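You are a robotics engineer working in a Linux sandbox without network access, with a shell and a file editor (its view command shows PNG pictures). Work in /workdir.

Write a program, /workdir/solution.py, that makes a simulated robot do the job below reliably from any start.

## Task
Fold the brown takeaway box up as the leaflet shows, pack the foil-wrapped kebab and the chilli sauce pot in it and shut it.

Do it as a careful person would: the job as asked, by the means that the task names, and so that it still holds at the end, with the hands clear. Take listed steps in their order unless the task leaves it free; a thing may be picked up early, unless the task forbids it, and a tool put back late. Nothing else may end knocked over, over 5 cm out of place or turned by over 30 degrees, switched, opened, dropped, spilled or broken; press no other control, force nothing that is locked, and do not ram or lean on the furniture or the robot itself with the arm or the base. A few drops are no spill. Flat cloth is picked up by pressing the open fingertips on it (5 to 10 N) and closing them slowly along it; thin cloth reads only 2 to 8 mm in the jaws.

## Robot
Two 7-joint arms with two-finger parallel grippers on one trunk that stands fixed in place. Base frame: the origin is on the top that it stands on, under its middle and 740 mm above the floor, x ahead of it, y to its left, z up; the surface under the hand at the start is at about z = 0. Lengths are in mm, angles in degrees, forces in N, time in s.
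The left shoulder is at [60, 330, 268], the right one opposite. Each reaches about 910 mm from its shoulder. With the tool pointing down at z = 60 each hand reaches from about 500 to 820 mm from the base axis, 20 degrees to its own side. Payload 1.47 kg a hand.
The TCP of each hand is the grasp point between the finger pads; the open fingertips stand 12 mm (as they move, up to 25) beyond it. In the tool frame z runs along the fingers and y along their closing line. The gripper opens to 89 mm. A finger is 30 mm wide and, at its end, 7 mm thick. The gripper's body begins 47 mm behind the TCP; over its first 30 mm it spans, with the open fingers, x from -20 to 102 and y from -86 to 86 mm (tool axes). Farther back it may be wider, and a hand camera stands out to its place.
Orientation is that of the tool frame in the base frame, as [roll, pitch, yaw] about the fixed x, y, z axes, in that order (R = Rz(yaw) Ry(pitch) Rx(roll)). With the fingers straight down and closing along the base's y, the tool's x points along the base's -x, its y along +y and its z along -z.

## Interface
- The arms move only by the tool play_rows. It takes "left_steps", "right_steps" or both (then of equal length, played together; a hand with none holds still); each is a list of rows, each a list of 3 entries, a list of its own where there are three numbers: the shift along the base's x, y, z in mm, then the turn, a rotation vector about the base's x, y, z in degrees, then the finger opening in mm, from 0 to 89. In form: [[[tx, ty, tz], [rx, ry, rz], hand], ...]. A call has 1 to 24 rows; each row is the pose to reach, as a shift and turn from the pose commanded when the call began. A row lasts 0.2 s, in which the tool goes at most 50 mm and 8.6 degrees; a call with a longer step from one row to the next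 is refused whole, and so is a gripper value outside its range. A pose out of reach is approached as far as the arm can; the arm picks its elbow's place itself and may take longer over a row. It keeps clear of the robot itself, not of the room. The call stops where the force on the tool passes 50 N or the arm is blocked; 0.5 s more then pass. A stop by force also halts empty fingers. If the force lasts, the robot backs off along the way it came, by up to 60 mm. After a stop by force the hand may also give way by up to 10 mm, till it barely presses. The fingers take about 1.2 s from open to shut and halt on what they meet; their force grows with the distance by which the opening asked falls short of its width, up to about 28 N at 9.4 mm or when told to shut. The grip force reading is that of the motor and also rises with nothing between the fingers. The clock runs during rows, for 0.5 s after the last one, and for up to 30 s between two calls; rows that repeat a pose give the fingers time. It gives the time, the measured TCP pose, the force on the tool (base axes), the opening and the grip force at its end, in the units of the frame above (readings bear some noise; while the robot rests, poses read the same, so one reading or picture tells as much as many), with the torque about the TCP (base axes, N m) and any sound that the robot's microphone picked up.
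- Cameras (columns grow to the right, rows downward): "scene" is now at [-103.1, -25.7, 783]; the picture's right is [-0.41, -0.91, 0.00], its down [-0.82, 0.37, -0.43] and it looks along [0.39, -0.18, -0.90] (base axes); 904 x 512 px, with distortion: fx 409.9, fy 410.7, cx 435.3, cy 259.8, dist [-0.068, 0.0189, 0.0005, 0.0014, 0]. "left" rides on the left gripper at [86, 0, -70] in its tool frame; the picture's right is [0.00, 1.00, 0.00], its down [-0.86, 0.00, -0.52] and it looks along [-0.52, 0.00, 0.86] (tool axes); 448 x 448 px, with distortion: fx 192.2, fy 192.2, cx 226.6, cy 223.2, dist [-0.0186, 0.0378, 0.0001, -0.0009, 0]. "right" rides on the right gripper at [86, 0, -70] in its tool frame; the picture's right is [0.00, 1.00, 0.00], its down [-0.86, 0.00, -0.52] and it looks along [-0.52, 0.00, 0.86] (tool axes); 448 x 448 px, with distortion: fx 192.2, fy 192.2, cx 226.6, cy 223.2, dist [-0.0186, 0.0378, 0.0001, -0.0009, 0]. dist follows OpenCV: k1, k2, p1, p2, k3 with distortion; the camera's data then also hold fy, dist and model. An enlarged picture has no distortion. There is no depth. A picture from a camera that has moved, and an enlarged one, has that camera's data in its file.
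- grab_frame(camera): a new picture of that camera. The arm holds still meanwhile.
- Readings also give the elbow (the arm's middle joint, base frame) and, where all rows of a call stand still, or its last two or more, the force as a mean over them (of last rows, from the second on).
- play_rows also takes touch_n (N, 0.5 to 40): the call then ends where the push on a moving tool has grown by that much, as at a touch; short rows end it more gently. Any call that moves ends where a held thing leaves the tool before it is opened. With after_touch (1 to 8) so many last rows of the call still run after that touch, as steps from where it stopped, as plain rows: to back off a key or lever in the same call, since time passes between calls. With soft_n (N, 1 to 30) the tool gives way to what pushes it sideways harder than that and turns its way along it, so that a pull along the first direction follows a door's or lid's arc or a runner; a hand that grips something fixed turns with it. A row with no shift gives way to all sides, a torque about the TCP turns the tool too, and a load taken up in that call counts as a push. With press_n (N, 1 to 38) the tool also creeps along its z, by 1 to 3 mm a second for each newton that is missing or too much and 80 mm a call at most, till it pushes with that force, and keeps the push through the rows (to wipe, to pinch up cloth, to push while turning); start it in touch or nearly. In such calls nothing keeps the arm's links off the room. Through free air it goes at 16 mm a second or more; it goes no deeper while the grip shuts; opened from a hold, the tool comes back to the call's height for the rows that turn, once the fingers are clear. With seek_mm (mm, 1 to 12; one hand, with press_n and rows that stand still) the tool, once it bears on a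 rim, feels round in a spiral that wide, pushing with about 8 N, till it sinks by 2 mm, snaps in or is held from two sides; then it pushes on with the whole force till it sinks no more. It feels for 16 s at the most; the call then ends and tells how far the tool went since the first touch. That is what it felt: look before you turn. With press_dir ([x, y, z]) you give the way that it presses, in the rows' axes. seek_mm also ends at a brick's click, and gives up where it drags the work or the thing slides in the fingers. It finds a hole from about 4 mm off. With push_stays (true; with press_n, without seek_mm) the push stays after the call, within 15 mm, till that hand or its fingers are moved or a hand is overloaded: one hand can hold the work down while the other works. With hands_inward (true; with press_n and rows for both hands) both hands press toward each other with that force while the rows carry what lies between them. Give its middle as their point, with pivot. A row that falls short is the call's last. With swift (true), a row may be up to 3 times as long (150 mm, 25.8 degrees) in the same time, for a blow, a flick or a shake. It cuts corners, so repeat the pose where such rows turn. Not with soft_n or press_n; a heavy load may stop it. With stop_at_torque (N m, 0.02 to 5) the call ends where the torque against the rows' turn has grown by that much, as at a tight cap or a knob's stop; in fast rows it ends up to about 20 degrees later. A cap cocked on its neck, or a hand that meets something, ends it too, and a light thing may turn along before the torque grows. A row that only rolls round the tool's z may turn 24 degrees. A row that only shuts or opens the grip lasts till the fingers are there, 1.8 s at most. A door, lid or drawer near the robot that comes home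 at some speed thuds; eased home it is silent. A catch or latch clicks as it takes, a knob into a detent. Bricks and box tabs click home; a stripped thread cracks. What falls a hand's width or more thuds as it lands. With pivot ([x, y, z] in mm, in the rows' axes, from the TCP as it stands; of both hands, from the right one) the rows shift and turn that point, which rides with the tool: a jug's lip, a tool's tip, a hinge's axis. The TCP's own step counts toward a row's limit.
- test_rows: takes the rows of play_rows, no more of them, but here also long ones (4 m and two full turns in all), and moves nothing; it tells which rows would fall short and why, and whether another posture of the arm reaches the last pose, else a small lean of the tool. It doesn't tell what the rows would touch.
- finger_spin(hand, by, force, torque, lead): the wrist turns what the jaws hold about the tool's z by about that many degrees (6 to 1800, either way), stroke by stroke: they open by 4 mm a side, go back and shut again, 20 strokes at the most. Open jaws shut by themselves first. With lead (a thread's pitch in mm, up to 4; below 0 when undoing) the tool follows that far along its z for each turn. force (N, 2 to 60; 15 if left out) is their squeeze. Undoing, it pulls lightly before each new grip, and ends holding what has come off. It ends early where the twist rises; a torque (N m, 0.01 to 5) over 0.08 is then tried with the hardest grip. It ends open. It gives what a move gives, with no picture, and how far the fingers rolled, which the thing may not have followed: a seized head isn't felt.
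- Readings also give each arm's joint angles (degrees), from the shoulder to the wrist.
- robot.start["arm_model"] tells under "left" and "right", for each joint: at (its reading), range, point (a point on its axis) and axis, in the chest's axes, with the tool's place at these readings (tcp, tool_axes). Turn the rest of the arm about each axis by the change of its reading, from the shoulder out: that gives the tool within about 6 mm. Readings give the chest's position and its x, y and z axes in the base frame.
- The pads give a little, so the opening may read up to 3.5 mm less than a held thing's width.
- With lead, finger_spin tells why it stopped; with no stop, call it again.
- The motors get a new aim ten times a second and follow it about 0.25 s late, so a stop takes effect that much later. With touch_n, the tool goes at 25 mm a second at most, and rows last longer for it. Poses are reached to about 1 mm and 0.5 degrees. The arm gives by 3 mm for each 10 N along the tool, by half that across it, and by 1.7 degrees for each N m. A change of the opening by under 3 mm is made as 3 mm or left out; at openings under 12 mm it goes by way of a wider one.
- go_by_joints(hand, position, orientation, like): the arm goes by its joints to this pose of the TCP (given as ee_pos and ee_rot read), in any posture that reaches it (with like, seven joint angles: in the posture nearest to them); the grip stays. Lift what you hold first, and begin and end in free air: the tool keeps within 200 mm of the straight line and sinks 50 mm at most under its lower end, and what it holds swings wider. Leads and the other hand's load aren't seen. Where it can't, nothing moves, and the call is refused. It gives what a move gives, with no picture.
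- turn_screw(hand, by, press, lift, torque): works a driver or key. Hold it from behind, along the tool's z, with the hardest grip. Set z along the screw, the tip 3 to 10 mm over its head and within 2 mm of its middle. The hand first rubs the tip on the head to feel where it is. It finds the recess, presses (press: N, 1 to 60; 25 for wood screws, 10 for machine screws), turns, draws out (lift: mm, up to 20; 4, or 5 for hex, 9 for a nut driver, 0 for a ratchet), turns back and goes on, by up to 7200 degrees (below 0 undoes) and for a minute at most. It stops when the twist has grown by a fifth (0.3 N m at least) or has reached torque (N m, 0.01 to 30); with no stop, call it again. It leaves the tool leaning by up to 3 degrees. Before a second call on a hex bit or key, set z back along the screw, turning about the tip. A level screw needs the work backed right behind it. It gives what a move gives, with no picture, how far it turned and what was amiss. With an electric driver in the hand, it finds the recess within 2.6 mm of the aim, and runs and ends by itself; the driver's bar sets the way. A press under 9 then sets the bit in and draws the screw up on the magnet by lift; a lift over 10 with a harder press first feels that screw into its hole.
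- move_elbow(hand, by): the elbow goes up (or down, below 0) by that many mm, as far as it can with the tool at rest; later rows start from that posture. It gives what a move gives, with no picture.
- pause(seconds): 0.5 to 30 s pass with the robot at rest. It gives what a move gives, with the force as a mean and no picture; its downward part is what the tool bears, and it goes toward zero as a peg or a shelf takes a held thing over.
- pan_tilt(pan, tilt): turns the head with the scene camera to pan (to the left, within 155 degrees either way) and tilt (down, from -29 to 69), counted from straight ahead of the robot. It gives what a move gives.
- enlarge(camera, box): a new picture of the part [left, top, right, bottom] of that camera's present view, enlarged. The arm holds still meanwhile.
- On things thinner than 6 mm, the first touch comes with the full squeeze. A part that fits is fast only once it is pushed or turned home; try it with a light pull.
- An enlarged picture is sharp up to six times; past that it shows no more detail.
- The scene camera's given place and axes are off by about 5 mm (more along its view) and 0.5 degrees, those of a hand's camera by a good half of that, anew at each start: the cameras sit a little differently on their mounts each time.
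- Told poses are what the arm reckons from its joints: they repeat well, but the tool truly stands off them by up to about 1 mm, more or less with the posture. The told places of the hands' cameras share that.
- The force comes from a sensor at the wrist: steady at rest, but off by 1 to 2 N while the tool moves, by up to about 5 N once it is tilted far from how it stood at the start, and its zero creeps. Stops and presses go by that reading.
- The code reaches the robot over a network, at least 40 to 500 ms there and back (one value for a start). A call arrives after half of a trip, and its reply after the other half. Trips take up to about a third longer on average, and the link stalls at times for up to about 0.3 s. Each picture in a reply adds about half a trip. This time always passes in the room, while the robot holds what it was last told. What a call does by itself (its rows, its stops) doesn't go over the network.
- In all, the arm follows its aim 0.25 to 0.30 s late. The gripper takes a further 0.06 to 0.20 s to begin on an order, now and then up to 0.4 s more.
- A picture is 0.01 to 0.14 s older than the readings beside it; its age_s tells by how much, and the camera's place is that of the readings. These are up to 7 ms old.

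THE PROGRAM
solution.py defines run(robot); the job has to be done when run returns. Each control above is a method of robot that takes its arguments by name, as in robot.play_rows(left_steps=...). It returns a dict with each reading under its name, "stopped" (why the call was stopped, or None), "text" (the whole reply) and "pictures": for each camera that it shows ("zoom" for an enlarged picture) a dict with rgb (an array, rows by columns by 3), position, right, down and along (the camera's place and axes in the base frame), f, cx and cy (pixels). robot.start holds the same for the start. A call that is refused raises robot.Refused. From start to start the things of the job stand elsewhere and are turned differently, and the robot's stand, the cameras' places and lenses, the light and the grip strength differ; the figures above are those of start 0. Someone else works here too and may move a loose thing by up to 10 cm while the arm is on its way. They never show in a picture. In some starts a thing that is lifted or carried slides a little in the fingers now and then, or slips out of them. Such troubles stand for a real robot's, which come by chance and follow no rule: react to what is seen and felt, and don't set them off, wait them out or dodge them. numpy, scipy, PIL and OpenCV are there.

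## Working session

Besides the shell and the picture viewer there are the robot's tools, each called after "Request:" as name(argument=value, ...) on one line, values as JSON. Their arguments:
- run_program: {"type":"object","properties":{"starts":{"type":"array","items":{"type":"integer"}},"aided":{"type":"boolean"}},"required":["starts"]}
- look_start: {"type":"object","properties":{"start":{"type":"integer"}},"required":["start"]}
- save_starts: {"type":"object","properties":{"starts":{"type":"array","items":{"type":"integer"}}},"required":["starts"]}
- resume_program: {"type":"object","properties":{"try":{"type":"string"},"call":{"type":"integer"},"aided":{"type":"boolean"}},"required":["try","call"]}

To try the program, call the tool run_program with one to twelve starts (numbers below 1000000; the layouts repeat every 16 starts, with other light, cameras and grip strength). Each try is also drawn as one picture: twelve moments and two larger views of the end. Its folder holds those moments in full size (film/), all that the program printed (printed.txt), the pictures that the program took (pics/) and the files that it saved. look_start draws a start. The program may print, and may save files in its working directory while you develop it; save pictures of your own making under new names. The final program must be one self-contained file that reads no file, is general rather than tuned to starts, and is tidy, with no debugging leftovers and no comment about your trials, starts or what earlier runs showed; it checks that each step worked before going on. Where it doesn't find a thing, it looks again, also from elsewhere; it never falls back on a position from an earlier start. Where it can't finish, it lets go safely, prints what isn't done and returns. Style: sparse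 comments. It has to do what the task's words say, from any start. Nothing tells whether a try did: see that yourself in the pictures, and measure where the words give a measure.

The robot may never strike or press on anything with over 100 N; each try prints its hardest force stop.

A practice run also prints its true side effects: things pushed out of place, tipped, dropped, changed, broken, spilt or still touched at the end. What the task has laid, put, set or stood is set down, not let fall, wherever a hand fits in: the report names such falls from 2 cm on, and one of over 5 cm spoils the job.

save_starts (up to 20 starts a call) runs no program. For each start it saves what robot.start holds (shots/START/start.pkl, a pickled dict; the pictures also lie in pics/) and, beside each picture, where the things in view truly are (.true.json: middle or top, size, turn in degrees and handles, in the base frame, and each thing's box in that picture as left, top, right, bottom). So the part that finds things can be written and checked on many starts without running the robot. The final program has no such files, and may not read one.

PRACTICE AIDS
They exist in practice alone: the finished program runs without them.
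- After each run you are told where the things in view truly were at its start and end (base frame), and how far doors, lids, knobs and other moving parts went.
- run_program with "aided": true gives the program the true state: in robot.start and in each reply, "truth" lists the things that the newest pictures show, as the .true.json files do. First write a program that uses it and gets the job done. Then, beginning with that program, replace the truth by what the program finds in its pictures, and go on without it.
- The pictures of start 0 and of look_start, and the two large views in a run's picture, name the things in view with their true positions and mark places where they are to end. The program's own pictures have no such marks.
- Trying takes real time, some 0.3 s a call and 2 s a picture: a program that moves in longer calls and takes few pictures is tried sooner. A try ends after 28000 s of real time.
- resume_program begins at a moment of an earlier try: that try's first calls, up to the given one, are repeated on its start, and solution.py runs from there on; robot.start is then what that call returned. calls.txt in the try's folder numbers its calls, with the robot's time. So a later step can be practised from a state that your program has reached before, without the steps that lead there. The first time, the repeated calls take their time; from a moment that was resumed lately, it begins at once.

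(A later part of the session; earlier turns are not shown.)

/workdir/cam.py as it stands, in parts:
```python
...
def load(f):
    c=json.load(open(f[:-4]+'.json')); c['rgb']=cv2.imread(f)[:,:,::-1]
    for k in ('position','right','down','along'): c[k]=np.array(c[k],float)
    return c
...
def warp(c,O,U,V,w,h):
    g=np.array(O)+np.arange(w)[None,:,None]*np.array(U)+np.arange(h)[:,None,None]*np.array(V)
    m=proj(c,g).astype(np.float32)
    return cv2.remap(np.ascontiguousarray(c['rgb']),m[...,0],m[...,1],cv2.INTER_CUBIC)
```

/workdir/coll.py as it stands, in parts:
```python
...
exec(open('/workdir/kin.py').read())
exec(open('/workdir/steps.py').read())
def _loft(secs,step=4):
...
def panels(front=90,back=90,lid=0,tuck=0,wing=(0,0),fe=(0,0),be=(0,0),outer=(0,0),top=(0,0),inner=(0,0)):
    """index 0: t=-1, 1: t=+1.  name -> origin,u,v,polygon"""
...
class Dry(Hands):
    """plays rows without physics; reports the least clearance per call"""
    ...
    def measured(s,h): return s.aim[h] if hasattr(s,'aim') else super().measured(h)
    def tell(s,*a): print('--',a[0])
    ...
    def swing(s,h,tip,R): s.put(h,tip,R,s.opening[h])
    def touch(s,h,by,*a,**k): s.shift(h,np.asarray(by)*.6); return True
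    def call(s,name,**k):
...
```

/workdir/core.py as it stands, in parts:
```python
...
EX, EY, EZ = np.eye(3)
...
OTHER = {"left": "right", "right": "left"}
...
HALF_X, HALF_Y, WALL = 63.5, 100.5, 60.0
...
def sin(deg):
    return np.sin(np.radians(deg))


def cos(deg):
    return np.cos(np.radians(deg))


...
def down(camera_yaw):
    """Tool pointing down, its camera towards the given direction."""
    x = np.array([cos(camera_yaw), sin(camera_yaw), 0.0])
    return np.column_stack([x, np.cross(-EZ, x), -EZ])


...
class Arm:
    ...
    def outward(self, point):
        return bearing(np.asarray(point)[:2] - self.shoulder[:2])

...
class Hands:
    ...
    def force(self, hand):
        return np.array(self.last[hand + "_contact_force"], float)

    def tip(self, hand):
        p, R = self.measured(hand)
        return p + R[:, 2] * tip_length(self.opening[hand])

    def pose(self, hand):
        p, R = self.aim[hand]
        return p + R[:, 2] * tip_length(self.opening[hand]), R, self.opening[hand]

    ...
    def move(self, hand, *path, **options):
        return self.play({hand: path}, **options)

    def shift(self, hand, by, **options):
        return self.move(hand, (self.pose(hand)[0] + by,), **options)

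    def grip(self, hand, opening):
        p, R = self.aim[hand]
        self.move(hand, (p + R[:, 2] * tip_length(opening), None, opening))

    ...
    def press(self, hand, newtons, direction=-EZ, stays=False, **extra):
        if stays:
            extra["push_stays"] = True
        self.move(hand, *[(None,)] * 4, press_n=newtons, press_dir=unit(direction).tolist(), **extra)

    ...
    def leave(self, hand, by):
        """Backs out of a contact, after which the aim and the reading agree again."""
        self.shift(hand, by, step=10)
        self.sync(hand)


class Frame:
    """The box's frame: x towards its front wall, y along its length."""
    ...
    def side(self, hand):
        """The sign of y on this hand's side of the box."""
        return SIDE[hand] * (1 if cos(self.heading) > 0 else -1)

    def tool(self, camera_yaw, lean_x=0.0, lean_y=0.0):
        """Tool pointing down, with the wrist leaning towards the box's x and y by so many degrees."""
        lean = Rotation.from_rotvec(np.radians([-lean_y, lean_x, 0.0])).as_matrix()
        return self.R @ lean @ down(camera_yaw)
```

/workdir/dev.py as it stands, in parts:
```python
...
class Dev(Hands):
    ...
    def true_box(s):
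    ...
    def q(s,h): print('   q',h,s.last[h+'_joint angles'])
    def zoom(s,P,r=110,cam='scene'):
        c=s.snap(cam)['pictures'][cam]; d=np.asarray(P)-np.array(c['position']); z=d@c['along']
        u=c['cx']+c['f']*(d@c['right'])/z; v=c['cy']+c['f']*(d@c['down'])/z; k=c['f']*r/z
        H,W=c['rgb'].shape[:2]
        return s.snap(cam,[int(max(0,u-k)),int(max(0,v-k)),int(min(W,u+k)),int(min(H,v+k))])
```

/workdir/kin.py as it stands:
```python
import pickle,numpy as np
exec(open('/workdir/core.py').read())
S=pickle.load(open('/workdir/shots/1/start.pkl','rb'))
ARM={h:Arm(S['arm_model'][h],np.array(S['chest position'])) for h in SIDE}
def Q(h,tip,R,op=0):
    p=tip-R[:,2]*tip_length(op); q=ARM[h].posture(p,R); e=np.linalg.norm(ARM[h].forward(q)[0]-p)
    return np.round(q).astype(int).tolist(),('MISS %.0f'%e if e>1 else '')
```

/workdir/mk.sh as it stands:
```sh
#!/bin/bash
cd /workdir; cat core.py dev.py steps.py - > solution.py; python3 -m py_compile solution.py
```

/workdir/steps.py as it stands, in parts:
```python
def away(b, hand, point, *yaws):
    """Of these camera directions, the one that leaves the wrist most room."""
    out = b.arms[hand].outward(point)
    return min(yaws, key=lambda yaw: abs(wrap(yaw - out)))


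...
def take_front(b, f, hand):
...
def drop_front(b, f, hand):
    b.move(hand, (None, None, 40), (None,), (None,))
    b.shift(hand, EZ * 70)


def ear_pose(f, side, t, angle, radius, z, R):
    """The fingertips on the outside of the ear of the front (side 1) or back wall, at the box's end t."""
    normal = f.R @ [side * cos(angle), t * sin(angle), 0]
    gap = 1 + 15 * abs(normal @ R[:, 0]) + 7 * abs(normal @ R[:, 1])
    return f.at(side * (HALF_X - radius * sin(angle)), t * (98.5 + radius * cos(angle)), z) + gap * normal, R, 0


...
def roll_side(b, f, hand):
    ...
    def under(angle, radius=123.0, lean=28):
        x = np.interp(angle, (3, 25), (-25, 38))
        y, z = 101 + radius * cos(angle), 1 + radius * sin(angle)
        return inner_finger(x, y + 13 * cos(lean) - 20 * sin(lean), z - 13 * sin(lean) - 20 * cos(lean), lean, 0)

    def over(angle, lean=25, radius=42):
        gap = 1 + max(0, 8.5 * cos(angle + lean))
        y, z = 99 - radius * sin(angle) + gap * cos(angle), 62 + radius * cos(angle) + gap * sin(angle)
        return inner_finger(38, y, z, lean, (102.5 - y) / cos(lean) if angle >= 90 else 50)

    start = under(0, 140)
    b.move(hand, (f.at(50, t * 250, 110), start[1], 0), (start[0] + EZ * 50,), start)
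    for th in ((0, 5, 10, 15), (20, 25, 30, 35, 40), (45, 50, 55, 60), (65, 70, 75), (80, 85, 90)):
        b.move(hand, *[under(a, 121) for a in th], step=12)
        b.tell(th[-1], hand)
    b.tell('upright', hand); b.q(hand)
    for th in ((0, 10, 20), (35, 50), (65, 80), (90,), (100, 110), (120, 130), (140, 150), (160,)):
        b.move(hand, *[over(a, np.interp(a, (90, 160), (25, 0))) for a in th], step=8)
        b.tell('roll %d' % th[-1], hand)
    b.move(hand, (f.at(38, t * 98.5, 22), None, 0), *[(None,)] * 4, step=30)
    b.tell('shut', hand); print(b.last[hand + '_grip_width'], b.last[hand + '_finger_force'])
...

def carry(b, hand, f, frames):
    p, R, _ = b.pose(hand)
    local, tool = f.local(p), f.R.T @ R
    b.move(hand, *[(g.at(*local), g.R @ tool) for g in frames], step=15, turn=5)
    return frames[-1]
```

```bash
cd /workdir
python3 - <<'EOF'
import json,glob,numpy as np
for s in range(16):
    T={}
    for fn in glob.glob(f'shots/{s}/pics/*.true.json'):
        t=json.load(open(fn))
        for x in (t if isinstance(t,list) else t.get('things',t)): T[x['name']]=x
    g=lambda n:(T[n]['centre'][:2]+[T[n]['yaw']]) if n in T else None
    c=g('chilli sauce pot')
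    print(s,'box',g('brown takeaway box'),'keb',g('foil-wrapped kebab'),'chilli',c, c and round(np.hypot(c[0]-60,c[1]-330)),'garlic',g('garlic sauce pot'),'pickle',g('pickle pot'),[n for n in T if not n.startswith('brown') and n not in('foil-wrapped kebab','chilli sauce pot','garlic sauce pot','pickle pot')])
EOF
```

```text
0 box [226.0, -112.0, 112.0] keb [216.0, -458.0, -158.0] chilli [33.0, 112.0, 53.0] 220 garlic [285.0, 190.0, 90.0] pickle None ['tea strainer']
1 box [207.0, 136.0, 91.0] keb [280.0, -190.0, 116.0] chilli [213.0, 473.0, -95.0] 209 garlic [285.0, 490.0, 90.0] pickle [85.0, 490.0, 90.0] []
2 box [210.0, 133.0, 110.0] keb [185.0, -164.0, 165.0] chilli [166.0, 462.0, 50.0] 169 garlic [285.0, 490.0, 90.0] pickle [85.0, 490.0, 90.0] []
3 box [223.0, 172.0, 103.0] keb [234.0, -106.0, -3.0] chilli [191.0, 482.0, 54.0] 201 garlic [285.0, 490.0, 90.0] pickle [85.0, 490.0, 90.0] []
4 box [233.0, 170.0, 65.0] keb [200.0, -164.0, 83.0] chilli [187.0, 456.0, 82.0] 179 garlic [285.0, 490.0, 90.0] pickle [85.0, 490.0, 90.0] []
5 box [240.0, 123.0, 81.0] keb [324.0, -135.0, -71.0] chilli [198.0, 460.0, -21.0] 190 garlic [285.0, 490.0, 90.0] pickle [85.0, 490.0, 90.0] []
6 box [246.0, 185.0, 97.0] keb [240.0, -250.0, 29.0] chilli [159.0, 508.0, 153.0] 204 garlic [285.0, 490.0, 90.0] pickle [85.0, 490.0, 90.0] []
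7 box [222.0, 207.0, 99.0] keb [171.0, -240.0, -18.0] chilli [156.0, 563.0, -7.0] 252 garlic [285.0, 490.0, 90.0] pickle [85.0, 490.0, 90.0] []
8 box [217.0, -112.0, 58.0] keb [285.0, -443.0, 137.0] chilli [171.0, 158.0, -98.0] 205 garlic [285.0, 190.0, 90.0] pickle None ['tea strainer', 'green teapot']
9 box [265.0, -114.0, 70.0] keb [183.0, -478.0, 14.0] chilli [158.0, 138.0, 15.0] 216 garlic [285.0, 190.0, 90.0] pickle None ['tea strainer', 'green teapot']
10 box [217.0, 190.0, 71.0] keb [193.0, -187.0, -135.0] chilli [194.0, 546.0, -157.0] 254 garlic [285.0, 490.0, 90.0] pickle [85.0, 490.0, 90.0] []
11 box [236.0, 120.0, 86.0] keb [113.0, -177.0, 54.0] chilli [221.0, 621.0, -136.0] 333 garlic [285.0, 490.0, 90.0] pickle [85.0, 490.0, 90.0] []
12 box [203.0, -92.0, 62.0] keb [189.0, -533.0, 73.0] chilli [164.0, 214.0, -69.0] 156 garlic [285.0, 190.0, 90.0] pickle None ['tea strainer', 'green teapot', 'samovar leaflet']
13 box [159.0, 113.0, 81.0] keb [184.0, -204.0, 149.0] chilli [178.0, 561.0, -80.0] 259 garlic [235.0, 440.0, 90.0] pickle [35.0, 440.0, 90.0] []
14 box [227.0, 124.0, 63.0] keb [92.0, -166.0, -64.0] chilli [281.0, 561.0, -18.0] 320 garlic [285.0, 490.0, 90.0] pickle [85.0, 490.0, 90.0] []
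15 box [184.0, 177.0, 98.0] keb [247.0, -222.0, 56.0] chilli [235.0, 566.0, -114.0] 294 garlic [235.0, 440.0, 90.0] pickle [35.0, 440.0, 90.0] []
```

```bash
cd /workdir && python3 - <<'EOF'
s=open('/workdir/steps.py').read()
i=s.index("    for th in ((0, 5, 10, 15), (20"); j=s.index('def carry')
s=s[:i]+'''    b.move(hand, *[under(a, 121) for a in range(0, 91, 5)], step=12)
    b.tell('upright', hand)
    b.move(hand, *[over(a, np.interp(a, (90, 160), (25, 0))) for a in (0, 10, 20, 35, 50, 65, 80, *range(90, 161, 10))], step=8)
    b.tell('rolled', hand)
    b.move(hand, (f.at(38, t * 98.5, 22), None, 0), *[(None,)] * 4, step=30)
    b.tell('shut', hand); print(b.last[hand + '_grip_width'], b.last[hand + '_finger_force'])
    b.move(hand, (None, None, 40), (None,), (None,))
    b.move(hand, (f.at(45, t * 98.5, 80),), (f.at(45, t * 98.5, 80), f.tool(t * 90), 0), (f.at(10, t * 98, 70),))
    b.touch(hand, -EZ * 15, 3, 1)
    b.press(hand, 10)
    b.tell('pressed', hand)
    b.leave(hand, EZ * 30)


'''+s[j:]+'''

def swap(b, f, hand):
    take_front(b, f, hand)
    drop_front(b, f, OTHER[hand])
    b.shift(OTHER[hand], -f.side(hand) * 60 * f.R[:, 1])


def pick(b, hand, at, R, wide, narrow):
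    b.grip(hand, wide)
    b.swing(hand, np.r_[at[:2], 150], R)
    b.move(hand, (at + EZ * 45,), step=30)
    b.move(hand, (at,), step=10)
    b.move(hand, (at, None, narrow + 7), (at, None, narrow), (None,), (None,), (None,), step=5)
    print('grip', b.last[hand + '_grip_width'], b.last[hand + '_finger_force'])
    b.shift(hand, EZ * 100, step=15, loaded=True)
    b.call('pause', seconds=0.5)
    print('lifted', b.last[hand + '_grip_width'], b.last[hand + '_finger_force'], b.force(hand)); b.q(hand)


def put(b, hand, at, R, wide):
    b.move(hand, (at + EZ * 110, R), step=20, turn=6, loaded=True)
    b.move(hand, (at + EZ * 10,), step=15, loaded=True)
    print(b.touch(hand, -EZ * 16, 1.5, 1), b.tip(hand)[2] - at[2]); b.q(hand)
    b.move(hand, (None, None, wide), (None,), (None,))
    b.shift(hand, EZ * 110, step=15)
'''
open('/workdir/steps.py','w').write(s)
EOF
./mk.sh <<'EOF'
def run(robot):
    b=Dev(robot); f=b.true_box(); L='left'; R='right'
    b.opening[L]=80; b.opening[R]=0
    b.move(L,(f.at(30,-120,130),))
    f=carry(b,R,f,[Frame(345,0,180)])
    swap(b,f,L)
    f=carry(b,L,f,[Frame(345,30,195)])
    b.skip=('left',)
    roll_side(b,f,R)
    b.move(R,(f.at(30,200,130),))
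    f=carry(b,L,f,[Frame(300,0,180)])
    drop_front(b,f,L)
    b.skip=()
    b.move(L,(np.array([280,380,200]),))
    b.tell('box')
    b.zoom([213,473,14],60); b.zoom([213,473,14],50,'left')
    k=b.truth['foil-wrapped kebab']; at=np.r_[k['centre'][:2],4]
    pick(b,R,at,down(away(b,R,at,k['yaw'],k['yaw']+180)),70,36)
    to=f.at(22,0,5.8)
    put(b,R,to,down(away(b,R,to,f.heading+90,f.heading-90)),50)
    b.move(R,(f.at(30,220,150),))
    at=np.array([213,473,8.]); out=b.arms[L].outward(at)
    g=Frame(213,473,out)
    pick(b,L,at,g.tool(0,12),62,43)
    b.move(L,(np.array([300,250,120]),Frame(0,0,-40).tool(0,12)),step=20,loaded=True)
    put(b,L,f.at(-28.5,0,9.8),f.tool(0,12),60)
    b.move(L,(f.at(60,-220,150),f.tool(180)))
    b.zoom(f.at(0,0,30),150)
    print(b.truth['chilli sauce pot'],b.truth['foil-wrapped kebab']); b.tell('end')
EOF
```

```text
(no output)
```

Request:
resume_program(try="036_start1", call=115, aided=true)

```text
start 1: the program ran to its end; ended at 461 s after 61 calls; force stops 0; side effects: none; picture: runs/037_start1/film.png
truly, at the start (base frame, mm): brown takeaway box middle [207.0, 136.0, 1.0], turned 91.0 degrees; foil-wrapped kebab middle [280.0, -190.0, 15.0], turned 116.0 degrees; brown takeaway box inside top [203.0, 136.0, 2.0], turned 91.0 degrees; chilli sauce pot middle [213.0, 473.0, 14.0], turned -95.0 degrees; pickle pot middle [85.0, 490.0, 14.0], turned 90.0 degrees; brown takeaway box left front ear middle [302.0, 12.0, 1.0], turned to -0.0 degrees (shut 90.0, open 0.0); brown takeaway box front wall middle [300.0, 139.0, 1.0], turned to 0.0 degrees (shut 90.0, open 0.0); brown takeaway box left outer wall middle [210.0, 6.0, 1.0], turned to 0.0 degrees (shut 90.0, open 0.0); brown takeaway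 box left wall top middle [211.0, -27.0, 1.0], turned to 0.0 degrees (shut 90.0, open 0.0); garlic sauce pot middle [285.0, 490.0, 14.0], turned 90.0 degrees; brown takeaway box left inner wall middle [212.0, -59.0, 1.0], turned to 0.0 degrees (shut 90.0, open 0.0); brown takeaway box right front ear middle [295.0, 266.0, 1.0], turned to -0.0 degrees (shut 90.0, open 0.0); brown takeaway box right outer wall middle [203.0, 267.0, 1.0], turned to 0.0 degrees (shut 90.0, open 0.0); brown takeaway box left back ear middle [118.0, 7.0, 1.0], turned to 0.0 degrees (shut 90.0, open 0.0); brown takeaway box back wall middle [113.0, 134.0, 1.0], turned to -0.0 degrees (shut 90.0, open 0.0); brown takeaway box right wall top middle [203.0, 300.0, 1.0], turned to 0.0 degrees (shut 90.0, open 0.0)
truly, at the end (base frame, mm): brown takeaway box middle [137.0, 129.0, 1.0], turned -66.0 degrees; foil-wrapped kebab middle [279.0, 1.0, 15.0], turned 90.0 degrees; brown takeaway box inside top [141.0, 131.0, 2.0], turned -66.0 degrees; chilli sauce pot middle [328.0, -1.0, 14.0], turned 42.0 degrees; brown takeaway box lid middle [187.0, 152.0, 123.0], turned to 6.8 degrees (shut 90.0, open 0.0); brown takeaway box tuck flap middle [177.0, 147.0, 211.0], turned to 1.3 degrees (shut 90.0, open 0.0); brown takeaway box left lid wing middle [141.0, 257.0, 125.0], turned to 0.1 degrees (shut 90.0, open 0.0); brown takeaway box back wall middle [195.0, 155.0, 31.0], turned to 90.4 degrees (shut 90.0, open 0.0); brown takeaway box left wall top middle [97.0, 220.0, 61.0], turned to 88.6 degrees (shut 90.0, open 0.0); brown takeaway box right lid wing middle [233.0, 46.0, 125.0], turned to 1.4 degrees (shut 90.0, open 0.0); brown takeaway box left inner wall middle [98.0, 217.0, 32.0],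 turned to 90.7 degrees (shut 90.0, open 0.0); brown takeaway box left outer wall middle [96.0, 222.0, 31.0], turned to 89.6 degrees (shut 90.0, open 0.0); brown takeaway box right back ear middle [209.0, 53.0, 29.0], turned to 89.6 degrees (shut 90.0, open 0.0); brown takeaway box right wall top middle [177.0, 39.0, 61.0], turned to 88.9 degrees (shut 90.0, open 0.0); brown takeaway box right inner wall middle [175.0, 42.0, 32.0], turned to 90.4 degrees (shut 90.0, open 0.0); brown takeaway box right outer wall middle [178.0, 37.0, 31.0], turned to 89.6 degrees (shut 90.0, open 0.0)
truly, parts that move: brown takeaway box left front ear turns from 90 (shut) to 0 (open) degrees: -0 at the start, -0 to 91.7 on the way, 89.6 at the end; brown takeaway box front wall turns from 90 (shut) to 0 (open) degrees: 0 at the start, 0 to 90.2 on the way, 89.9 at the end; brown takeaway box left outer wall turns from 90 (shut) to 0 (open) degrees: 0 at the start, 0 to 90.4 on the way, 89.6 at the end; brown takeaway box left wall top turns from 90 (shut) to 0 (open) degrees: 0 at the start, 0 to 101.5 on the way, 88.6 at the end; brown takeaway box left inner wall turns from 90 (shut) to 0 (open) degrees: 0 at the start, 0 to 108.1 on the way, 90.7 at the end; brown takeaway box right front ear turns from 90 (shut) to 0 (open) degrees: -0 at the start, -0 to 90.1 on the way, 89.6 at the end; brown takeaway box right outer wall turns from 90 (shut) to 0 (open) degrees: 0 at the start, 0 to 90.4 on the way, 89.6 at the end; brown takeaway box left back ear turns from 90 (shut) to 0 (open) degrees: 0 at the start, 0 to 90 on the way, 89.6 at the end
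#4 took box 345.2 0.0 -180.0  | back=87 front=90 Lbackear=90 Lfrontear=90 Linner=91 Louter=90 Lwalltop=89 Rbackear=91 Rfrontear=89 | l tip[63.9, -69.6, 35.6] f[-0.5, -0.2, 0.2]
#12 upright box 344.8 29.8 -165.2  | back=87 front=90 Rbackear=91 Rfrontear=90 Rinner=6 Router=88 Rwalltop=7 | r tip[37.6, 103.0, 98.6] f[-0.1, 0.5, -0.3]
#14 rolled box 344.8 29.6 -165.0  | back=87 front=90 Rbackear=90 Rfrontear=90 Rinner=58 Router=90 Rwalltop=103 | r tip[37.7, 92.8, 23.2] f[0.4, -1.1, 0.3]
#15 shut box 345.0 30.4 -165.0  | back=87 front=90 Rbackear=90 Rfrontear=90 Rinner=108 Router=90 Rwalltop=73 | r tip[37.5, 99.1, 23.9] f[0.4, 0.6, 4.9]
6.4 28.0
   [18] heard: click, click
#19 pressed box 345.1 30.3 -165.1  | front=90 Rbackear=90 Rfrontear=90 Rinner=90 Router=90 Rwalltop=89 | r tip[9.7, 97.8, 61.4] f[5.0, 0.9, 11.0]
#25 box box 300.3 -0.0 -180.1  | back=89 front=90 Lwalltop=89 Rbackear=90 Rfrontear=90 Rinner=90 Router=90 Rwalltop=89
grip 39.2 7.7
lifted 39.2 8.2 [ 0.2 -0.1 -1.4]
   q right [-3.4, -44.1, 1.5, 170.2, 1.2, 53.9, 86.9]
True -0.910015842402724
   q right [52.1, 9.3, 4.3, 144.3, -1.8, 26.5, -32.1]
grip 46.4 7.6
lifted 46.4 8.0 [ 0.7  0.2 -0.2]
   q left [-40.9, -35.6, -2.3, 163.3, -1.2, 64.2, 1.1]
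   [55] the left wrist leant on something, up to 7 N
True -3.3943838419766124
   q left [31.9, 12.1, 19.5, 142.8, -38.0, 22.1, -94.7]
   [56] the left wrist leant on something, up to 8 N
   [57] the left wrist leant on something, up to 7 N
{'name': 'chilli sauce pot', 'centre': [328.0, -1.0, 14.0], 'size': [47.0, 47.0, 28.0], 'yaw': 42.0, 'tilt': 0, 'foot_top_z': [0.0, 28.0]} {'name': 'foil-wrapped kebab', 'centre': [279.0, 1.0, 15.0], 'size': [140.0, 40.0, 30.0], 'yaw': 90.0, 'tilt': 0, 'foot_top_z': [0.0, 30.0]}
#61 end box 136.9 129.3 -156.2  | back=90 Lfrontear=90 Linner=91 Louter=90 Lwalltop=89 lid=7 Rbackear=90 Rinner=90 Rwalltop=89
```

View /workdir/runs/037_start1/film.png

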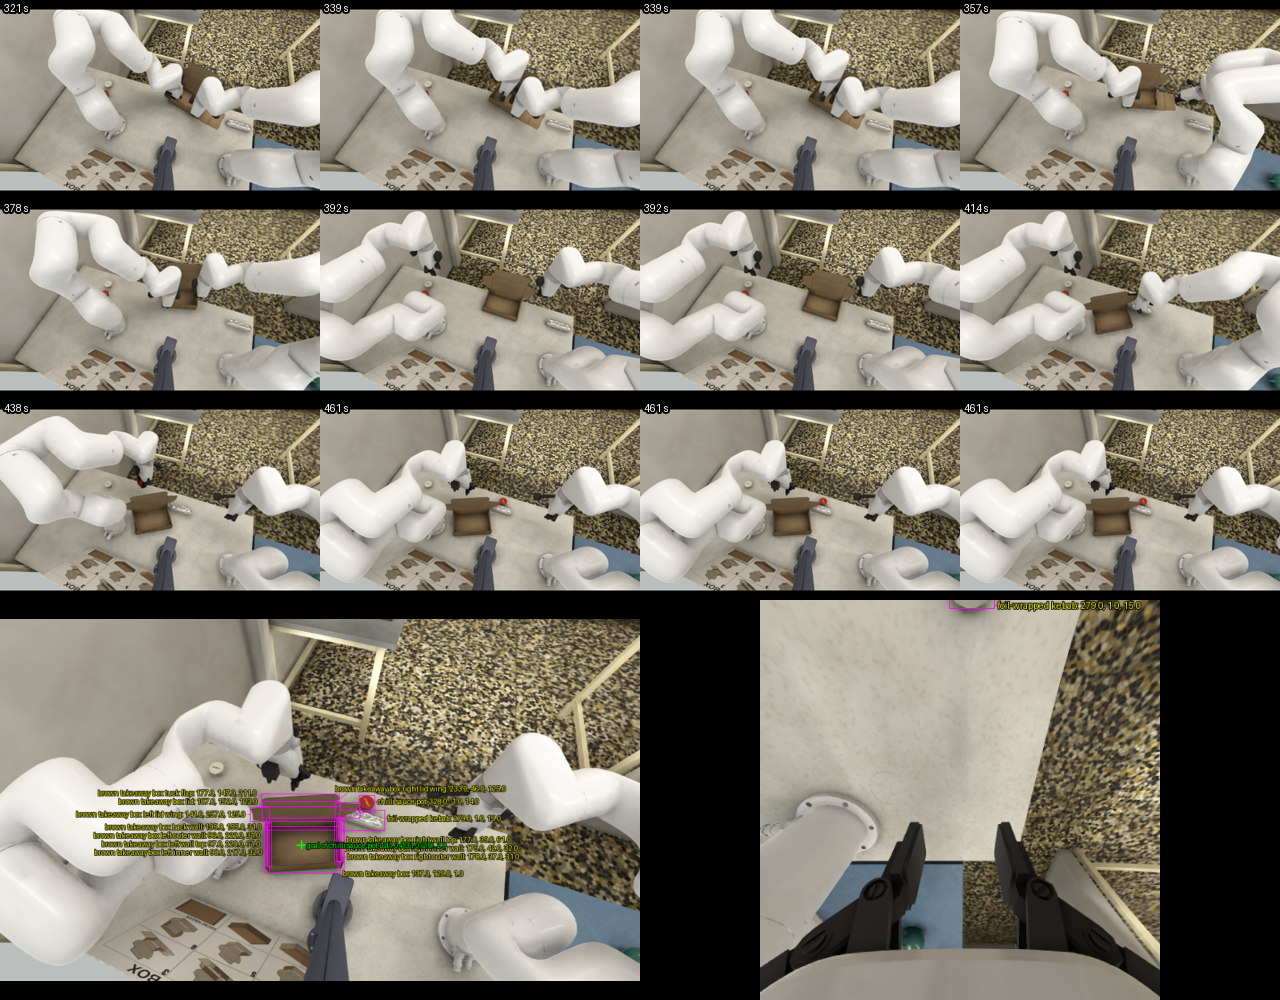

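```bash
cd /workdir && python3 -c "
from PIL import Image
import glob
fs=sorted(glob.glob('runs/037_start1/pics/*zoom.png')); print(fs)
ims=[Image.open(f) for f in fs[:2]]; ims=[i.resize((int(i.width*330/i.height),330)) for i in ims]
W=Image.new('RGB',(sum(i.width for i in ims),330)); x=0
for i in ims: W.paste(i,(x,0)); x+=i.width
W.save('tmp/z.png')"
```

```text
['runs/037_start1/pics/153_zoom.png', 'runs/037_start1/pics/182_zoom.png', 'runs/037_start1/pics/184_zoom.png', 'runs/037_start1/pics/218_zoom.png']
```

View /workdir/tmp/z.png

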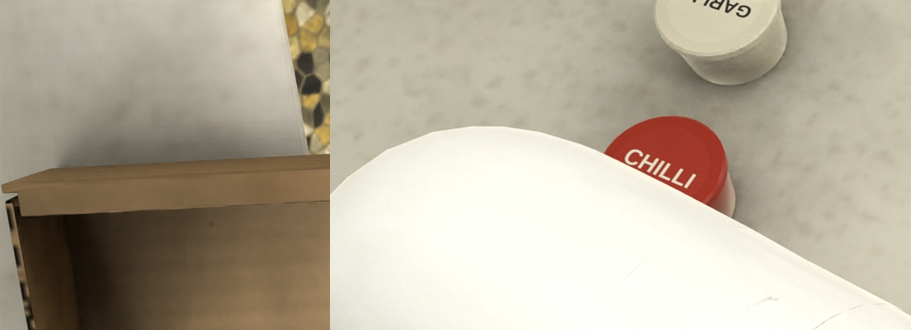

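```bash
cd /workdir
python3 - <<'EOF'
s=open('/workdir/steps.py').read()
i=s.index('def put(')
s=s[:i]+'''def put(b, f, hand, x, z, R, wide):
    t = f.side(hand)
    b.move(hand, (f.at(55, t * 250, 110), R), (f.at(max(x, 10), t * 100, 100),), (f.at(x, 0, 95),), step=20, turn=6, loaded=True)
    b.move(hand, (f.at(x, 0, z + 10),), step=15, loaded=True)
    print(b.touch(hand, -EZ * 16, 1.5, 1), b.tip(hand)[2] - z); b.q(hand)
    b.move(hand, (None, None, wide), (None,), (None,))
    b.move(hand, (f.at(x, 0, 90),), (f.at(55, t * 100, 100),), (f.at(55, t * 230, 130),), step=20)


LID, TUCK = 123.5, 55.0


def lid_point(f, y, lid, fold=0.0, along=0.0):
    """A point of the tuck flap, with the lid raised by so many degrees."""
    return f.at(-HALF_X + LID * cos(lid) + along * cos(lid - fold), y, WALL + 1 + LID * sin(lid) + along * sin(lid - fold))


def take_tuck(b, f, hand):
    t = f.side(hand)
    at = lid_point(f, t * 55, 91, 0, 30)
    b.move(hand, (f.at(30, t * 190, 260), f.tool(t * 90), 60), (at + EZ * 45,), (at,))
    b.move(hand, (None, None, 20), (None, None, 0), *[(None,)] * 4, step=5)
    b.tell('took', hand)
    assert b.last[hand + '_grip_width'] > 0.3


def drop_tuck(b, f, hand):
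    b.move(hand, (None, None, 40), (None,), (None,))
    p = b.pose(hand)[0] - 45 * b.pose(hand)[1][:, 2]
    b.move(hand, (p,), (f.at(-20, f.side(hand) * 190, 260), f.tool(f.side(hand) * 90)))


def fold_wing(b, f, hand):
    t = f.side(hand)

    def wing(angle, radius=40):
        R = f.tool(t * np.interp(angle, (-10, 110), (125, 42)), np.interp(angle, (0, 110), (0, 12)), t * 15)
        p, *rest = ear_pose(f, -1, t, angle, radius, 150, R)
        return p + f.R @ [-2, -t * 5.5, 0], *rest

    b.move(hand, (f.at(-20, t * 200, 230), wing(-30)[1], 0), (f.at(-105, t * 185, 200),), wing(-30))
    b.move(hand, *[wing(a) for a in range(-15, 151, 15)], wing(158), step=10)
    b.call("pause", seconds=12)
    b.tell('wing', hand)
    b.move(hand, wing(135), wing(110), wing(75), (f.at(-10, t * 170, 200),), step=15)
    b.tell('wing', hand)


def pin_box(b, f, hand):
    t = f.side(hand)
    b.move(hand, (f.at(42, t * 170, 150), f.tool(t * 90), 0), (f.at(42, t * 113, 72),))
    b.touch(hand, -EZ * 16, 3, 1)
    b.press(hand, 12, stays=True, soft_n=2)
    b.tell('pinned', hand)


def crease_tuck(b, f, hand):
    t = f.side(hand)

    def held(lid, fold):
        return lid_point(f, t * 55, lid, fold, 30), f.tool(t * 90, 90 - lid + fold)

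    b.move(hand, *[held(91 + 30 * k, 93 * k) for k in np.linspace(0, 1, 13)[1:]], step=10)
    b.call("pause", seconds=12)
    b.tell('tuck', hand); b.q(hand)
    b.move(hand, *[held(121 - 31 * k, 93 - 41 * k) for k in np.linspace(0, 1, 7)[1:]], step=10)
    drop_tuck(b, f, hand)
    b.tell('tuck', hand)


def straddle(f, y, R, lid, depth, front):
    """Open fingers over the tuck's crease: the rear tip on the lid, so far below it; the front one so far ahead of it."""
    rear = (depth * cos(lid) + 1) / sin(lid)
    return lid_point(f, y, lid) + f.R @ [(front - rear) / 2, 0, -depth], R, front + rear


def shut_lid(b, f, hand):
    t = f.side(hand)
    y, R = t * 25, f.tool(t * 90)

    def wide(lid, depth):
        return straddle(f, y, R, lid, depth, 88 - (depth * cos(lid) + 1) / sin(lid))

    def fold(lid, angle, radius):
        return straddle(f, y, R, lid, radius * sin(angle - lid), radius * cos(angle - lid) + 1)

    b.move(hand, (wide(104, 15)[0] + EZ * 80, R, 88), wide(104, 15), step=20)
    for ls in ((96, 88, 80, 72), (64, 56), (48,)):
        b.move(hand, *[wide(a, 15) for a in ls], step=10); b.tell('lid %d' % ls[-1], hand)
    b.move(hand, wide(40, 9), straddle(f, y, R, 40, 7, 44), step=8); b.tell('over', hand)
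    b.move(hand, fold(40, 62, 43), fold(40, 75, 41), fold(39, 90, 38), step=6); b.tell('90', hand)
    b.move(hand, fold(37, 102, 35), fold(33, 109, 32), step=6); b.tell('109', hand)
    b.move(hand, fold(28, 110, 30), fold(24, 110, 28), fold(20, 108, 25), step=4); b.tell('in', hand)
    b.move(hand, fold(15, 104, 19), fold(10, 100, 13), step=4); b.tell('10', hand)
    b.move(hand, (f.at(35, y, 90), None, 30), step=10); b.tell('free', hand)
    b.move(hand, (None, None, 0), (f.at(40, y, 84),), step=10)
    b.touch(hand, -EZ * 30, 5, 1.5); b.tell('down', hand)
    b.call("pause", seconds=12)
    b.leave(hand, EZ * 40); b.tell('up', hand)
'''
open('/workdir/steps.py','w').write(s)
EOF
cat > /tmp/a.py <<'EOF'
exec(open('/workdir/coll.py').read())
f=Frame(250,0,180); b=Dry(f,panels(back=89,fe=(90,90),be=(90,90),outer=(90,90),top=(90,90),inner=(90,90)),names=('lid','wing','tuck','front','inner'))
L,R='left','right'
b.put(L,np.array([213,473,110.]),Frame(0,0,43).tool(0,12),43); b.put(R,np.array([290,-340,104.]),down(-90),36)
put(b,f,R,22,5.8,down(-90),50)
put(b,f,L,-28.5,9.8,f.tool(0,12),60)
print('take'); take_tuck(b,f,L); fold_wing(b,f,R)
b.P.update({k:v for k,v in panels(back=89,wing=(0,90)).items() if k=='wing+'})
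take_tuck(b,f,R); drop_tuck(b,f,L); fold_wing(b,f,L)
b.P.update({k:v for k,v in panels(back=89,wing=(90,90)).items() if k=='wing-'})
pin_box(b,f,L); b.names=('front',); crease_tuck(b,f,R); shut_lid(b,f,R)
EOF
python3 /tmp/a.py | cut -c1-230
```

```text
1 r J1 1..63 J4<180 J5 0..0 J6>43 J7 91..153 | 
2 r J1 63..63 J4<150 J5 0..0 J6>27 J7 153..153 | r:front/rib 7, r:front/link -11
3 r J1 63..63 J4<150 J5 0..0 J6>25 J7 153..153 | r:front/rib 7, r:front/link -20
True 0.3999999999999959
4 r J1 63..63 J4<150 J5 0..0 J6>25 J7 153..153 | r:front/pad 9, r:front/rib -0, r:front/link -24
5 r J1 37..63 J4<176 J5 0..0 J6>28 J7 127..153 | r:front/pad 9, r:front/rib -0, r:front/link -8
6 l J1 -42..-23 J4<180 J5 0..4 J6>65 J7 -84..-5 | 
7 l J1 -21..31 J4<188 J5 -4..4 J6>79 J7 -127..-88 | 
8 l J1 35..61 J4<188 J5 -18..-5 J6>36 J7 -135..-105 | 
9 l J1 59..61 J4<149 J5 -28..-19 J6>22 J7 -104..-96 | 
10 l J1 58..58 J4<149 J5 -30..-30 J6>21 J7 -94..-94 | l:front/cam 10
True 0.3999999999999915
11 l J1 58..58 J4<149 J5 -31..-31 J6>20 J7 -94..-94 | l:front/cam 7
12 l J1 51..67 J4<183 J5 -26..-9 J6>24 J7 -128..-97 | 
take
13 l J1 45..50 J4<182 J5 -9..-5 J6>78 J7 -121..-21 | 
14 l J1 42..45 J4<168 J5 -5..-1 J6>78 J7 -14..87 | 
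15 l J1 41..47 J4<154 J5 -1..0 J6>64 J7 95..137 | 
16 l J1 47..47 J4<134 J5 0..0 J6>65 J7 137..137 | l:tuck/pad -25, l:tuck/rib 4, l:tuck/link 4
-- took
17 r J1 16..33 J4<173 J5 2..18 J6>46 J7 63..118 | r:wing+/rib 10
18 r J1 28..40 J4<168 J5 9..18 J6>41 J7 71..147 | r:wing+/pad -16, r:wing+/rib -6
19 r J1 42..50 J4<170 J5 1..8 J6>32 J7 -178..178 | r:tuck/link 9
-- wing
20 r J1 31..50 J4<170 J5 1..10 J6>32 J7 -176..174 | 
-- wing
21 r J1 32..47 J4<164 J5 0..7 J6>64 J7 131..140 | hands 5
22 r J1 47..47 J4<134 J5 0..0 J6>65 J7 137..137 | r:tuck/pad -25, r:tuck/rib 4, r:tuck/link 4, hands 5
-- took
23 l J1 47..47 J4<134 J5 0..0 J6>65 J7 137..137 | hands 5
24 l J1 34..47 J4<145 J5 0..0 J6>68 J7 124..137 | hands 5
25 l J1 16..32 J4<156 J5 2..18 J6>46 J7 63..116 | l:wing-/rib 10
26 l J1 28..40 J4<168 J5 9..18 J6>41 J7 71..147 | l:wing-/pad -16, l:wing-/rib -6
27 l J1 42..50 J4<170 J5 1..8 J6>32 J7 -178..178 | l:tuck/link 9
-- wing
28 l J1 31..50 J4<170 J5 1..10 J6>32 J7 -176..174 | 
-- wing
29 l J1 34..56 J4<168 J5 0..7 J6>41 J7 137..146 | l:inner-/pad 10, l:wing-/link 8, l:wing-/body 11
30 l J1 56..56 J4<169 J5 0..0 J6>39 J7 146..146 | l:inner-/pad 1, l:wing-/link 7, l:wing-/body 8
31 l J1 56..56 J4<169 J5 0..0 J6>39 J7 146..146 | l:inner-/pad 1, l:wing-/link 7, l:wing-/body 8
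-- pinned
32 r J1 49..71 J4<159 J5 -84..-4 J6>46 J7 -172..179 | 
-- tuck
33 r J1 72..80 J4<159 J5 -82..-63 J6>57 J7 -153..-139 | 
34 r J1 80..80 J4<159 J5 -63..-63 J6>61 J7 -153..-153 | 
35 r J1 34..90 J4<158 J5 -59..0 J6>66 J7 -178..170 | 
-- tuck
36 r J1 37..52 J4<144 J5 0..0 J6>54 J7 127..142 | 
37 r J1 53..60 J4<145 J5 0..0 J6>54 J7 143..150 | 
-- lid 72
38 r J1 61..64 J4<149 J5 0..0 J6>51 J7 151..154 | 
-- lid 56
39 r J1 64..65 J4<150 J5 0..0 J6>49 J7 154..155 | 
-- lid 48
40 r J1 65..67 J4<152 J5 0..0 J6>48 J7 155..157 | 
-- over
41 r J1 62..65 J4<150 J5 0..0 J6>45 J7 152..155 | 
-- 90
42 r J1 61..61 J4<151 J5 0..0 J6>43 J7 151..151 | 
-- 109
43 r J1 61..61 J4<152 J5 0..0 J6>38 J7 151..151 | 
-- in
44 r J1 61..61 J4<152 J5 0..0 J6>36 J7 151..151 | r:front/pad 8
-- 10
45 r J1 61..63 J4<152 J5 0..0 J6>38 J7 151..153 | 
-- free
46 r J1 63..64 J4<153 J5 0..0 J6>41 J7 153..154 | 
47 r J1 64..64 J4<154 J5 0..0 J6>37 J7 154..154 | 
-- down
48 r J1 64..64 J4<153 J5 0..0 J6>39 J7 154..154 | 
-- up
```

```bash
cd /workdir && ./mk.sh <<'EOF'
def run(robot):
    b=Dev(robot); R='right'
    g=Frame(0,0,0); T=g.tool(90,0,-89.9)
    b.swing(R,np.array([300,-250,380.]),down(90))
    b.move(R,(np.array([290,-60,380.]),T))
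    for op in (0,40,52,88):
        b.grip(R,op); b.move(R,*[(None,)]*5)
        p,Rr=b.measured(R); r=b.zoom(p-40*Rr[:,2],110)
        print(op,p.tolist(),Rr.round(4).tolist())
EOF
```

```text
(no output)
```

Request:
resume_program(try="037_start1", call=140, aided=true)

```text
start 1: the program ran to its end; ended at 412 s after 18 calls; force stops 0; side effects: none; picture: runs/038_start1/film.png
truly, at the start (base frame, mm): brown takeaway box middle [207.0, 136.0, 1.0], turned 91.0 degrees; foil-wrapped kebab middle [280.0, -190.0, 15.0], turned 116.0 degrees; brown takeaway box inside top [203.0, 136.0, 2.0], turned 91.0 degrees; chilli sauce pot middle [213.0, 473.0, 14.0], turned -95.0 degrees; pickle pot middle [85.0, 490.0, 14.0], turned 90.0 degrees; brown takeaway box left front ear middle [302.0, 12.0, 1.0], turned to -0.0 degrees (shut 90.0, open 0.0); brown takeaway box front wall middle [300.0, 139.0, 1.0], turned to 0.0 degrees (shut 90.0, open 0.0); brown takeaway box left outer wall middle [210.0, 6.0, 1.0], turned to 0.0 degrees (shut 90.0, open 0.0); brown takeaway box left wall top middle [211.0, -27.0, 1.0], turned to 0.0 degrees (shut 90.0, open 0.0); garlic sauce pot middle [285.0, 490.0, 14.0], turned 90.0 degrees; brown takeaway box left inner wall middle [212.0, -59.0, 1.0], turned to 0.0 degrees (shut 90.0, open 0.0); brown takeaway box right front ear middle [295.0, 266.0, 1.0], turned to -0.0 degrees (shut 90.0, open 0.0); brown takeaway box right outer wall middle [203.0, 267.0, 1.0], turned to 0.0 degrees (shut 90.0, open 0.0); brown takeaway box left back ear middle [118.0, 7.0, 1.0], turned to 0.0 degrees (shut 90.0, open 0.0); brown takeaway box back wall middle [113.0, 134.0, 1.0], turned to -0.0 degrees (shut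 90.0, open 0.0); brown takeaway box right wall top middle [203.0, 300.0, 1.0], turned to 0.0 degrees (shut 90.0, open 0.0)
truly, at the end (base frame, mm): brown takeaway box middle [300.0, 0.0, 1.0], turned -90.0 degrees; foil-wrapped kebab middle [292.0, -340.0, 15.0], turned -90.0 degrees; brown takeaway box inside top [304.0, 0.0, 2.0], turned -90.0 degrees; chilli sauce pot middle [213.0, 473.0, 14.0], turned -95.0 degrees; brown takeaway box tuck flap middle [369.0, 0.0, 213.0], turned to 0.5 degrees (shut 90.0, open 0.0); garlic sauce pot middle [285.0, 490.0, 14.0], turned 90.0 degrees; brown takeaway box right lid wing middle [367.0, -115.0, 126.0], turned to 0.0 degrees (shut 90.0, open 0.0); brown takeaway box lid middle [366.0, 0.0, 123.0], turned to -1.1 degrees (shut 90.0, open 0.0); brown takeaway box left lid wing middle [366.0, 115.0, 126.0], turned to 0.1 degrees (shut 90.0, open 0.0); pickle pot middle [85.0, 490.0, 14.0], turned 90.0 degrees; brown takeaway box right wall top middle [300.0, -99.0, 61.0], turned to 88.9 degrees (shut 90.0, open 0.0); brown takeaway box left wall top middle [300.0, 99.0, 61.0], turned to 88.6 degrees (shut 90.0, open 0.0); brown takeaway box left outer wall middle [300.0, 101.0, 31.0], turned to 89.6 degrees (shut 90.0, open 0.0); brown takeaway box left inner wall middle [300.0, 96.0, 32.0], turned to 90.7 degrees (shut 90.0, open 0.0); brown takeaway box right inner wall middle [300.0, -96.0, 32.0], turned to 90.4 degrees (shut 90.0, open 0.0); brown takeaway box right outer wall middle [300.0, -101.0, 31.0], turned to 89.6 degrees (shut 90.0, open 0.0)
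truly, parts that move: brown takeaway box left front ear turns from 90 (shut) to 0 (open) degrees: -0 at the start, -0 to 89.6 on the way, 89.6 at the end; brown takeaway box front wall turns from 90 (shut) to 0 (open) degrees: 0 at the start, 0 to 90.2 on the way, 89.9 at the end; brown takeaway box left outer wall turns from 90 (shut) to 0 (open) degrees: 0 at the start, 0 to 89.6 on the way, 89.6 at the end; brown takeaway box left wall top turns from 90 (shut) to 0 (open) degrees: 0 at the start, 0 to 88.6 on the way, 88.6 at the end; brown takeaway box left inner wall turns from 90 (shut) to 0 (open) degrees: 0 at the start, 0 to 90.7 on the way, 90.7 at the end; brown takeaway box right front ear turns from 90 (shut) to 0 (open) degrees: -0 at the start, -0 to 90.1 on the way, 89.6 at the end; brown takeaway box right outer wall turns from 90 (shut) to 0 (open) degrees: 0 at the start, 0 to 90.4 on the way, 89.6 at the end; brown takeaway box left back ear turns from 90 (shut) to 0 (open) degrees: 0 at the start, 0 to 89.6 on the way, 89.6 at the end
0 [290.0, -84.2, 380.7] [[-0.0008, 1.0, -0.0017], [0.0122, 0.0018, 0.9999], [0.9999, 0.0008, -0.0122]]
40 [290.2, -84.3, 380.0] [[-0.0001, 1.0, -0.0017], [0.007, 0.0017, 1.0], [1.0, 0.0001, -0.007]]
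52 [290.2, -84.3, 380.0] [[-0.0001, 1.0, -0.0017], [0.007, 0.0017, 1.0], [1.0, 0.0001, -0.007]]
88 [290.4, -84.1, 379.8] [[-0.0001, 1.0, -0.0035], [0.007, 0.0035, 1.0], [1.0, 0.0, -0.007]]
```

```bash
cd /workdir && cat cam.py; ls runs/038_start1/pics | tail -20; cat runs/038_start1/printed.txt
```

```text
import numpy as np, cv2, json
def load(f):
    c=json.load(open(f[:-4]+'.json')); c['rgb']=cv2.imread(f)[:,:,::-1]
    for k in ('position','right','down','along'): c[k]=np.array(c[k],float)
    return c
def proj(c,P):
    d=np.asarray(P,float)-c['position']
    z=d@c['along']; x=d@c['right']/z; y=d@c['down']/z
    if c.get('dist') is not None:
        k1,k2,p1,p2,k3=c['dist']; r2=x*x+y*y; s=1+k1*r2+k2*r2*r2+k3*r2**3
        x,y=x*s+2*p1*x*y+p2*(r2+2*x*x), y*s+p1*(r2+2*y*y)+2*p2*x*y
    return np.stack([c['cx']+c['f']*x,c['cy']+c.get('fy',c['f'])*y],-1)
def ray(c,uv):
    K=np.array([[c['f'],0,c['cx']],[0,c.get('fy',c['f']),c['cy']],[0,0,1]])
    d=np.array(c['dist'],float) if c.get('dist') is not None else np.zeros(5)
    p=cv2.undistortPoints(np.array(uv,float).reshape(-1,1,2),K,d).reshape(-1,2)
    return p[:,:1]*c['right']+p[:,1:]*c['down']+c['along']
def hit(c,uv,z):
    r=ray(c,uv); return c['position']+r*((z-c['position'][2])/r[:,2:])
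def warp(c,O,U,V,w,h):
    g=np.array(O)+np.arange(w)[None,:,None]*np.array(U)+np.arange(h)[:,None,None]*np.array(V)
    m=proj(c,g).astype(np.float32)
    return cv2.remap(np.ascontiguousarray(c['rgb']),m[...,0],m[...,1],cv2.INTER_CUBIC)
188_scene.json
188_scene.png
189_zoom.json
189_zoom.png
192_scene.json
192_scene.png
193_zoom.json
193_zoom.png
196_scene.json
196_scene.png
197_zoom.json
197_zoom.png
200_scene.json
200_scene.png
201_zoom.json
201_zoom.png
0 [290.0, -84.2, 380.7] [[-0.0008, 1.0, -0.0017], [0.0122, 0.0018, 0.9999], [0.9999, 0.0008, -0.0122]]
40 [290.2, -84.3, 380.0] [[-0.0001, 1.0, -0.0017], [0.007, 0.0017, 1.0], [1.0, 0.0001, -0.007]]
52 [290.2, -84.3, 380.0] [[-0.0001, 1.0, -0.0017], [0.007, 0.0017, 1.0], [1.0, 0.0001, -0.007]]
88 [290.4, -84.1, 379.8] [[-0.0001, 1.0, -0.0035], [0.007, 0.0035, 1.0], [1.0, 0.0, -0.007]]
```

```bash
cd /workdir && python3 - <<'EOF'
from cam import *
ims=[]
for n in (189,193,197,201):
    c=load(f'runs/038_start1/pics/{n}_zoom.png'); k=2.6
    im=warp(c,np.array([290-100,-84.2-100,380]),np.array([1/k,0,0]),np.array([0,1/k,0]),int(200*k),int(135*k)).copy()
    for y in range(-100,101,20):
        cv2.line(im,(int((y+100)*k),0),(int((y+100)*k),999),(255,0,0),1); cv2.putText(im,str(y),(int((y+100)*k)+1,10),0,.35,(255,255,0))
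    for z in range(-100,35,20):
        cv2.line(im,(0,int((z+100)*k)),(999,int((z+100)*k)),(255,0,0),1); cv2.putText(im,str(z),(1,int((z+100)*k)-2),0,.35,(255,255,0))
    ims.append(im)
cv2.imwrite('tmp/z.png',np.vstack([np.hstack(ims[:2]),np.hstack(ims[2:])])[:,:,::-1])
EOF
```

```text
(no output)
```

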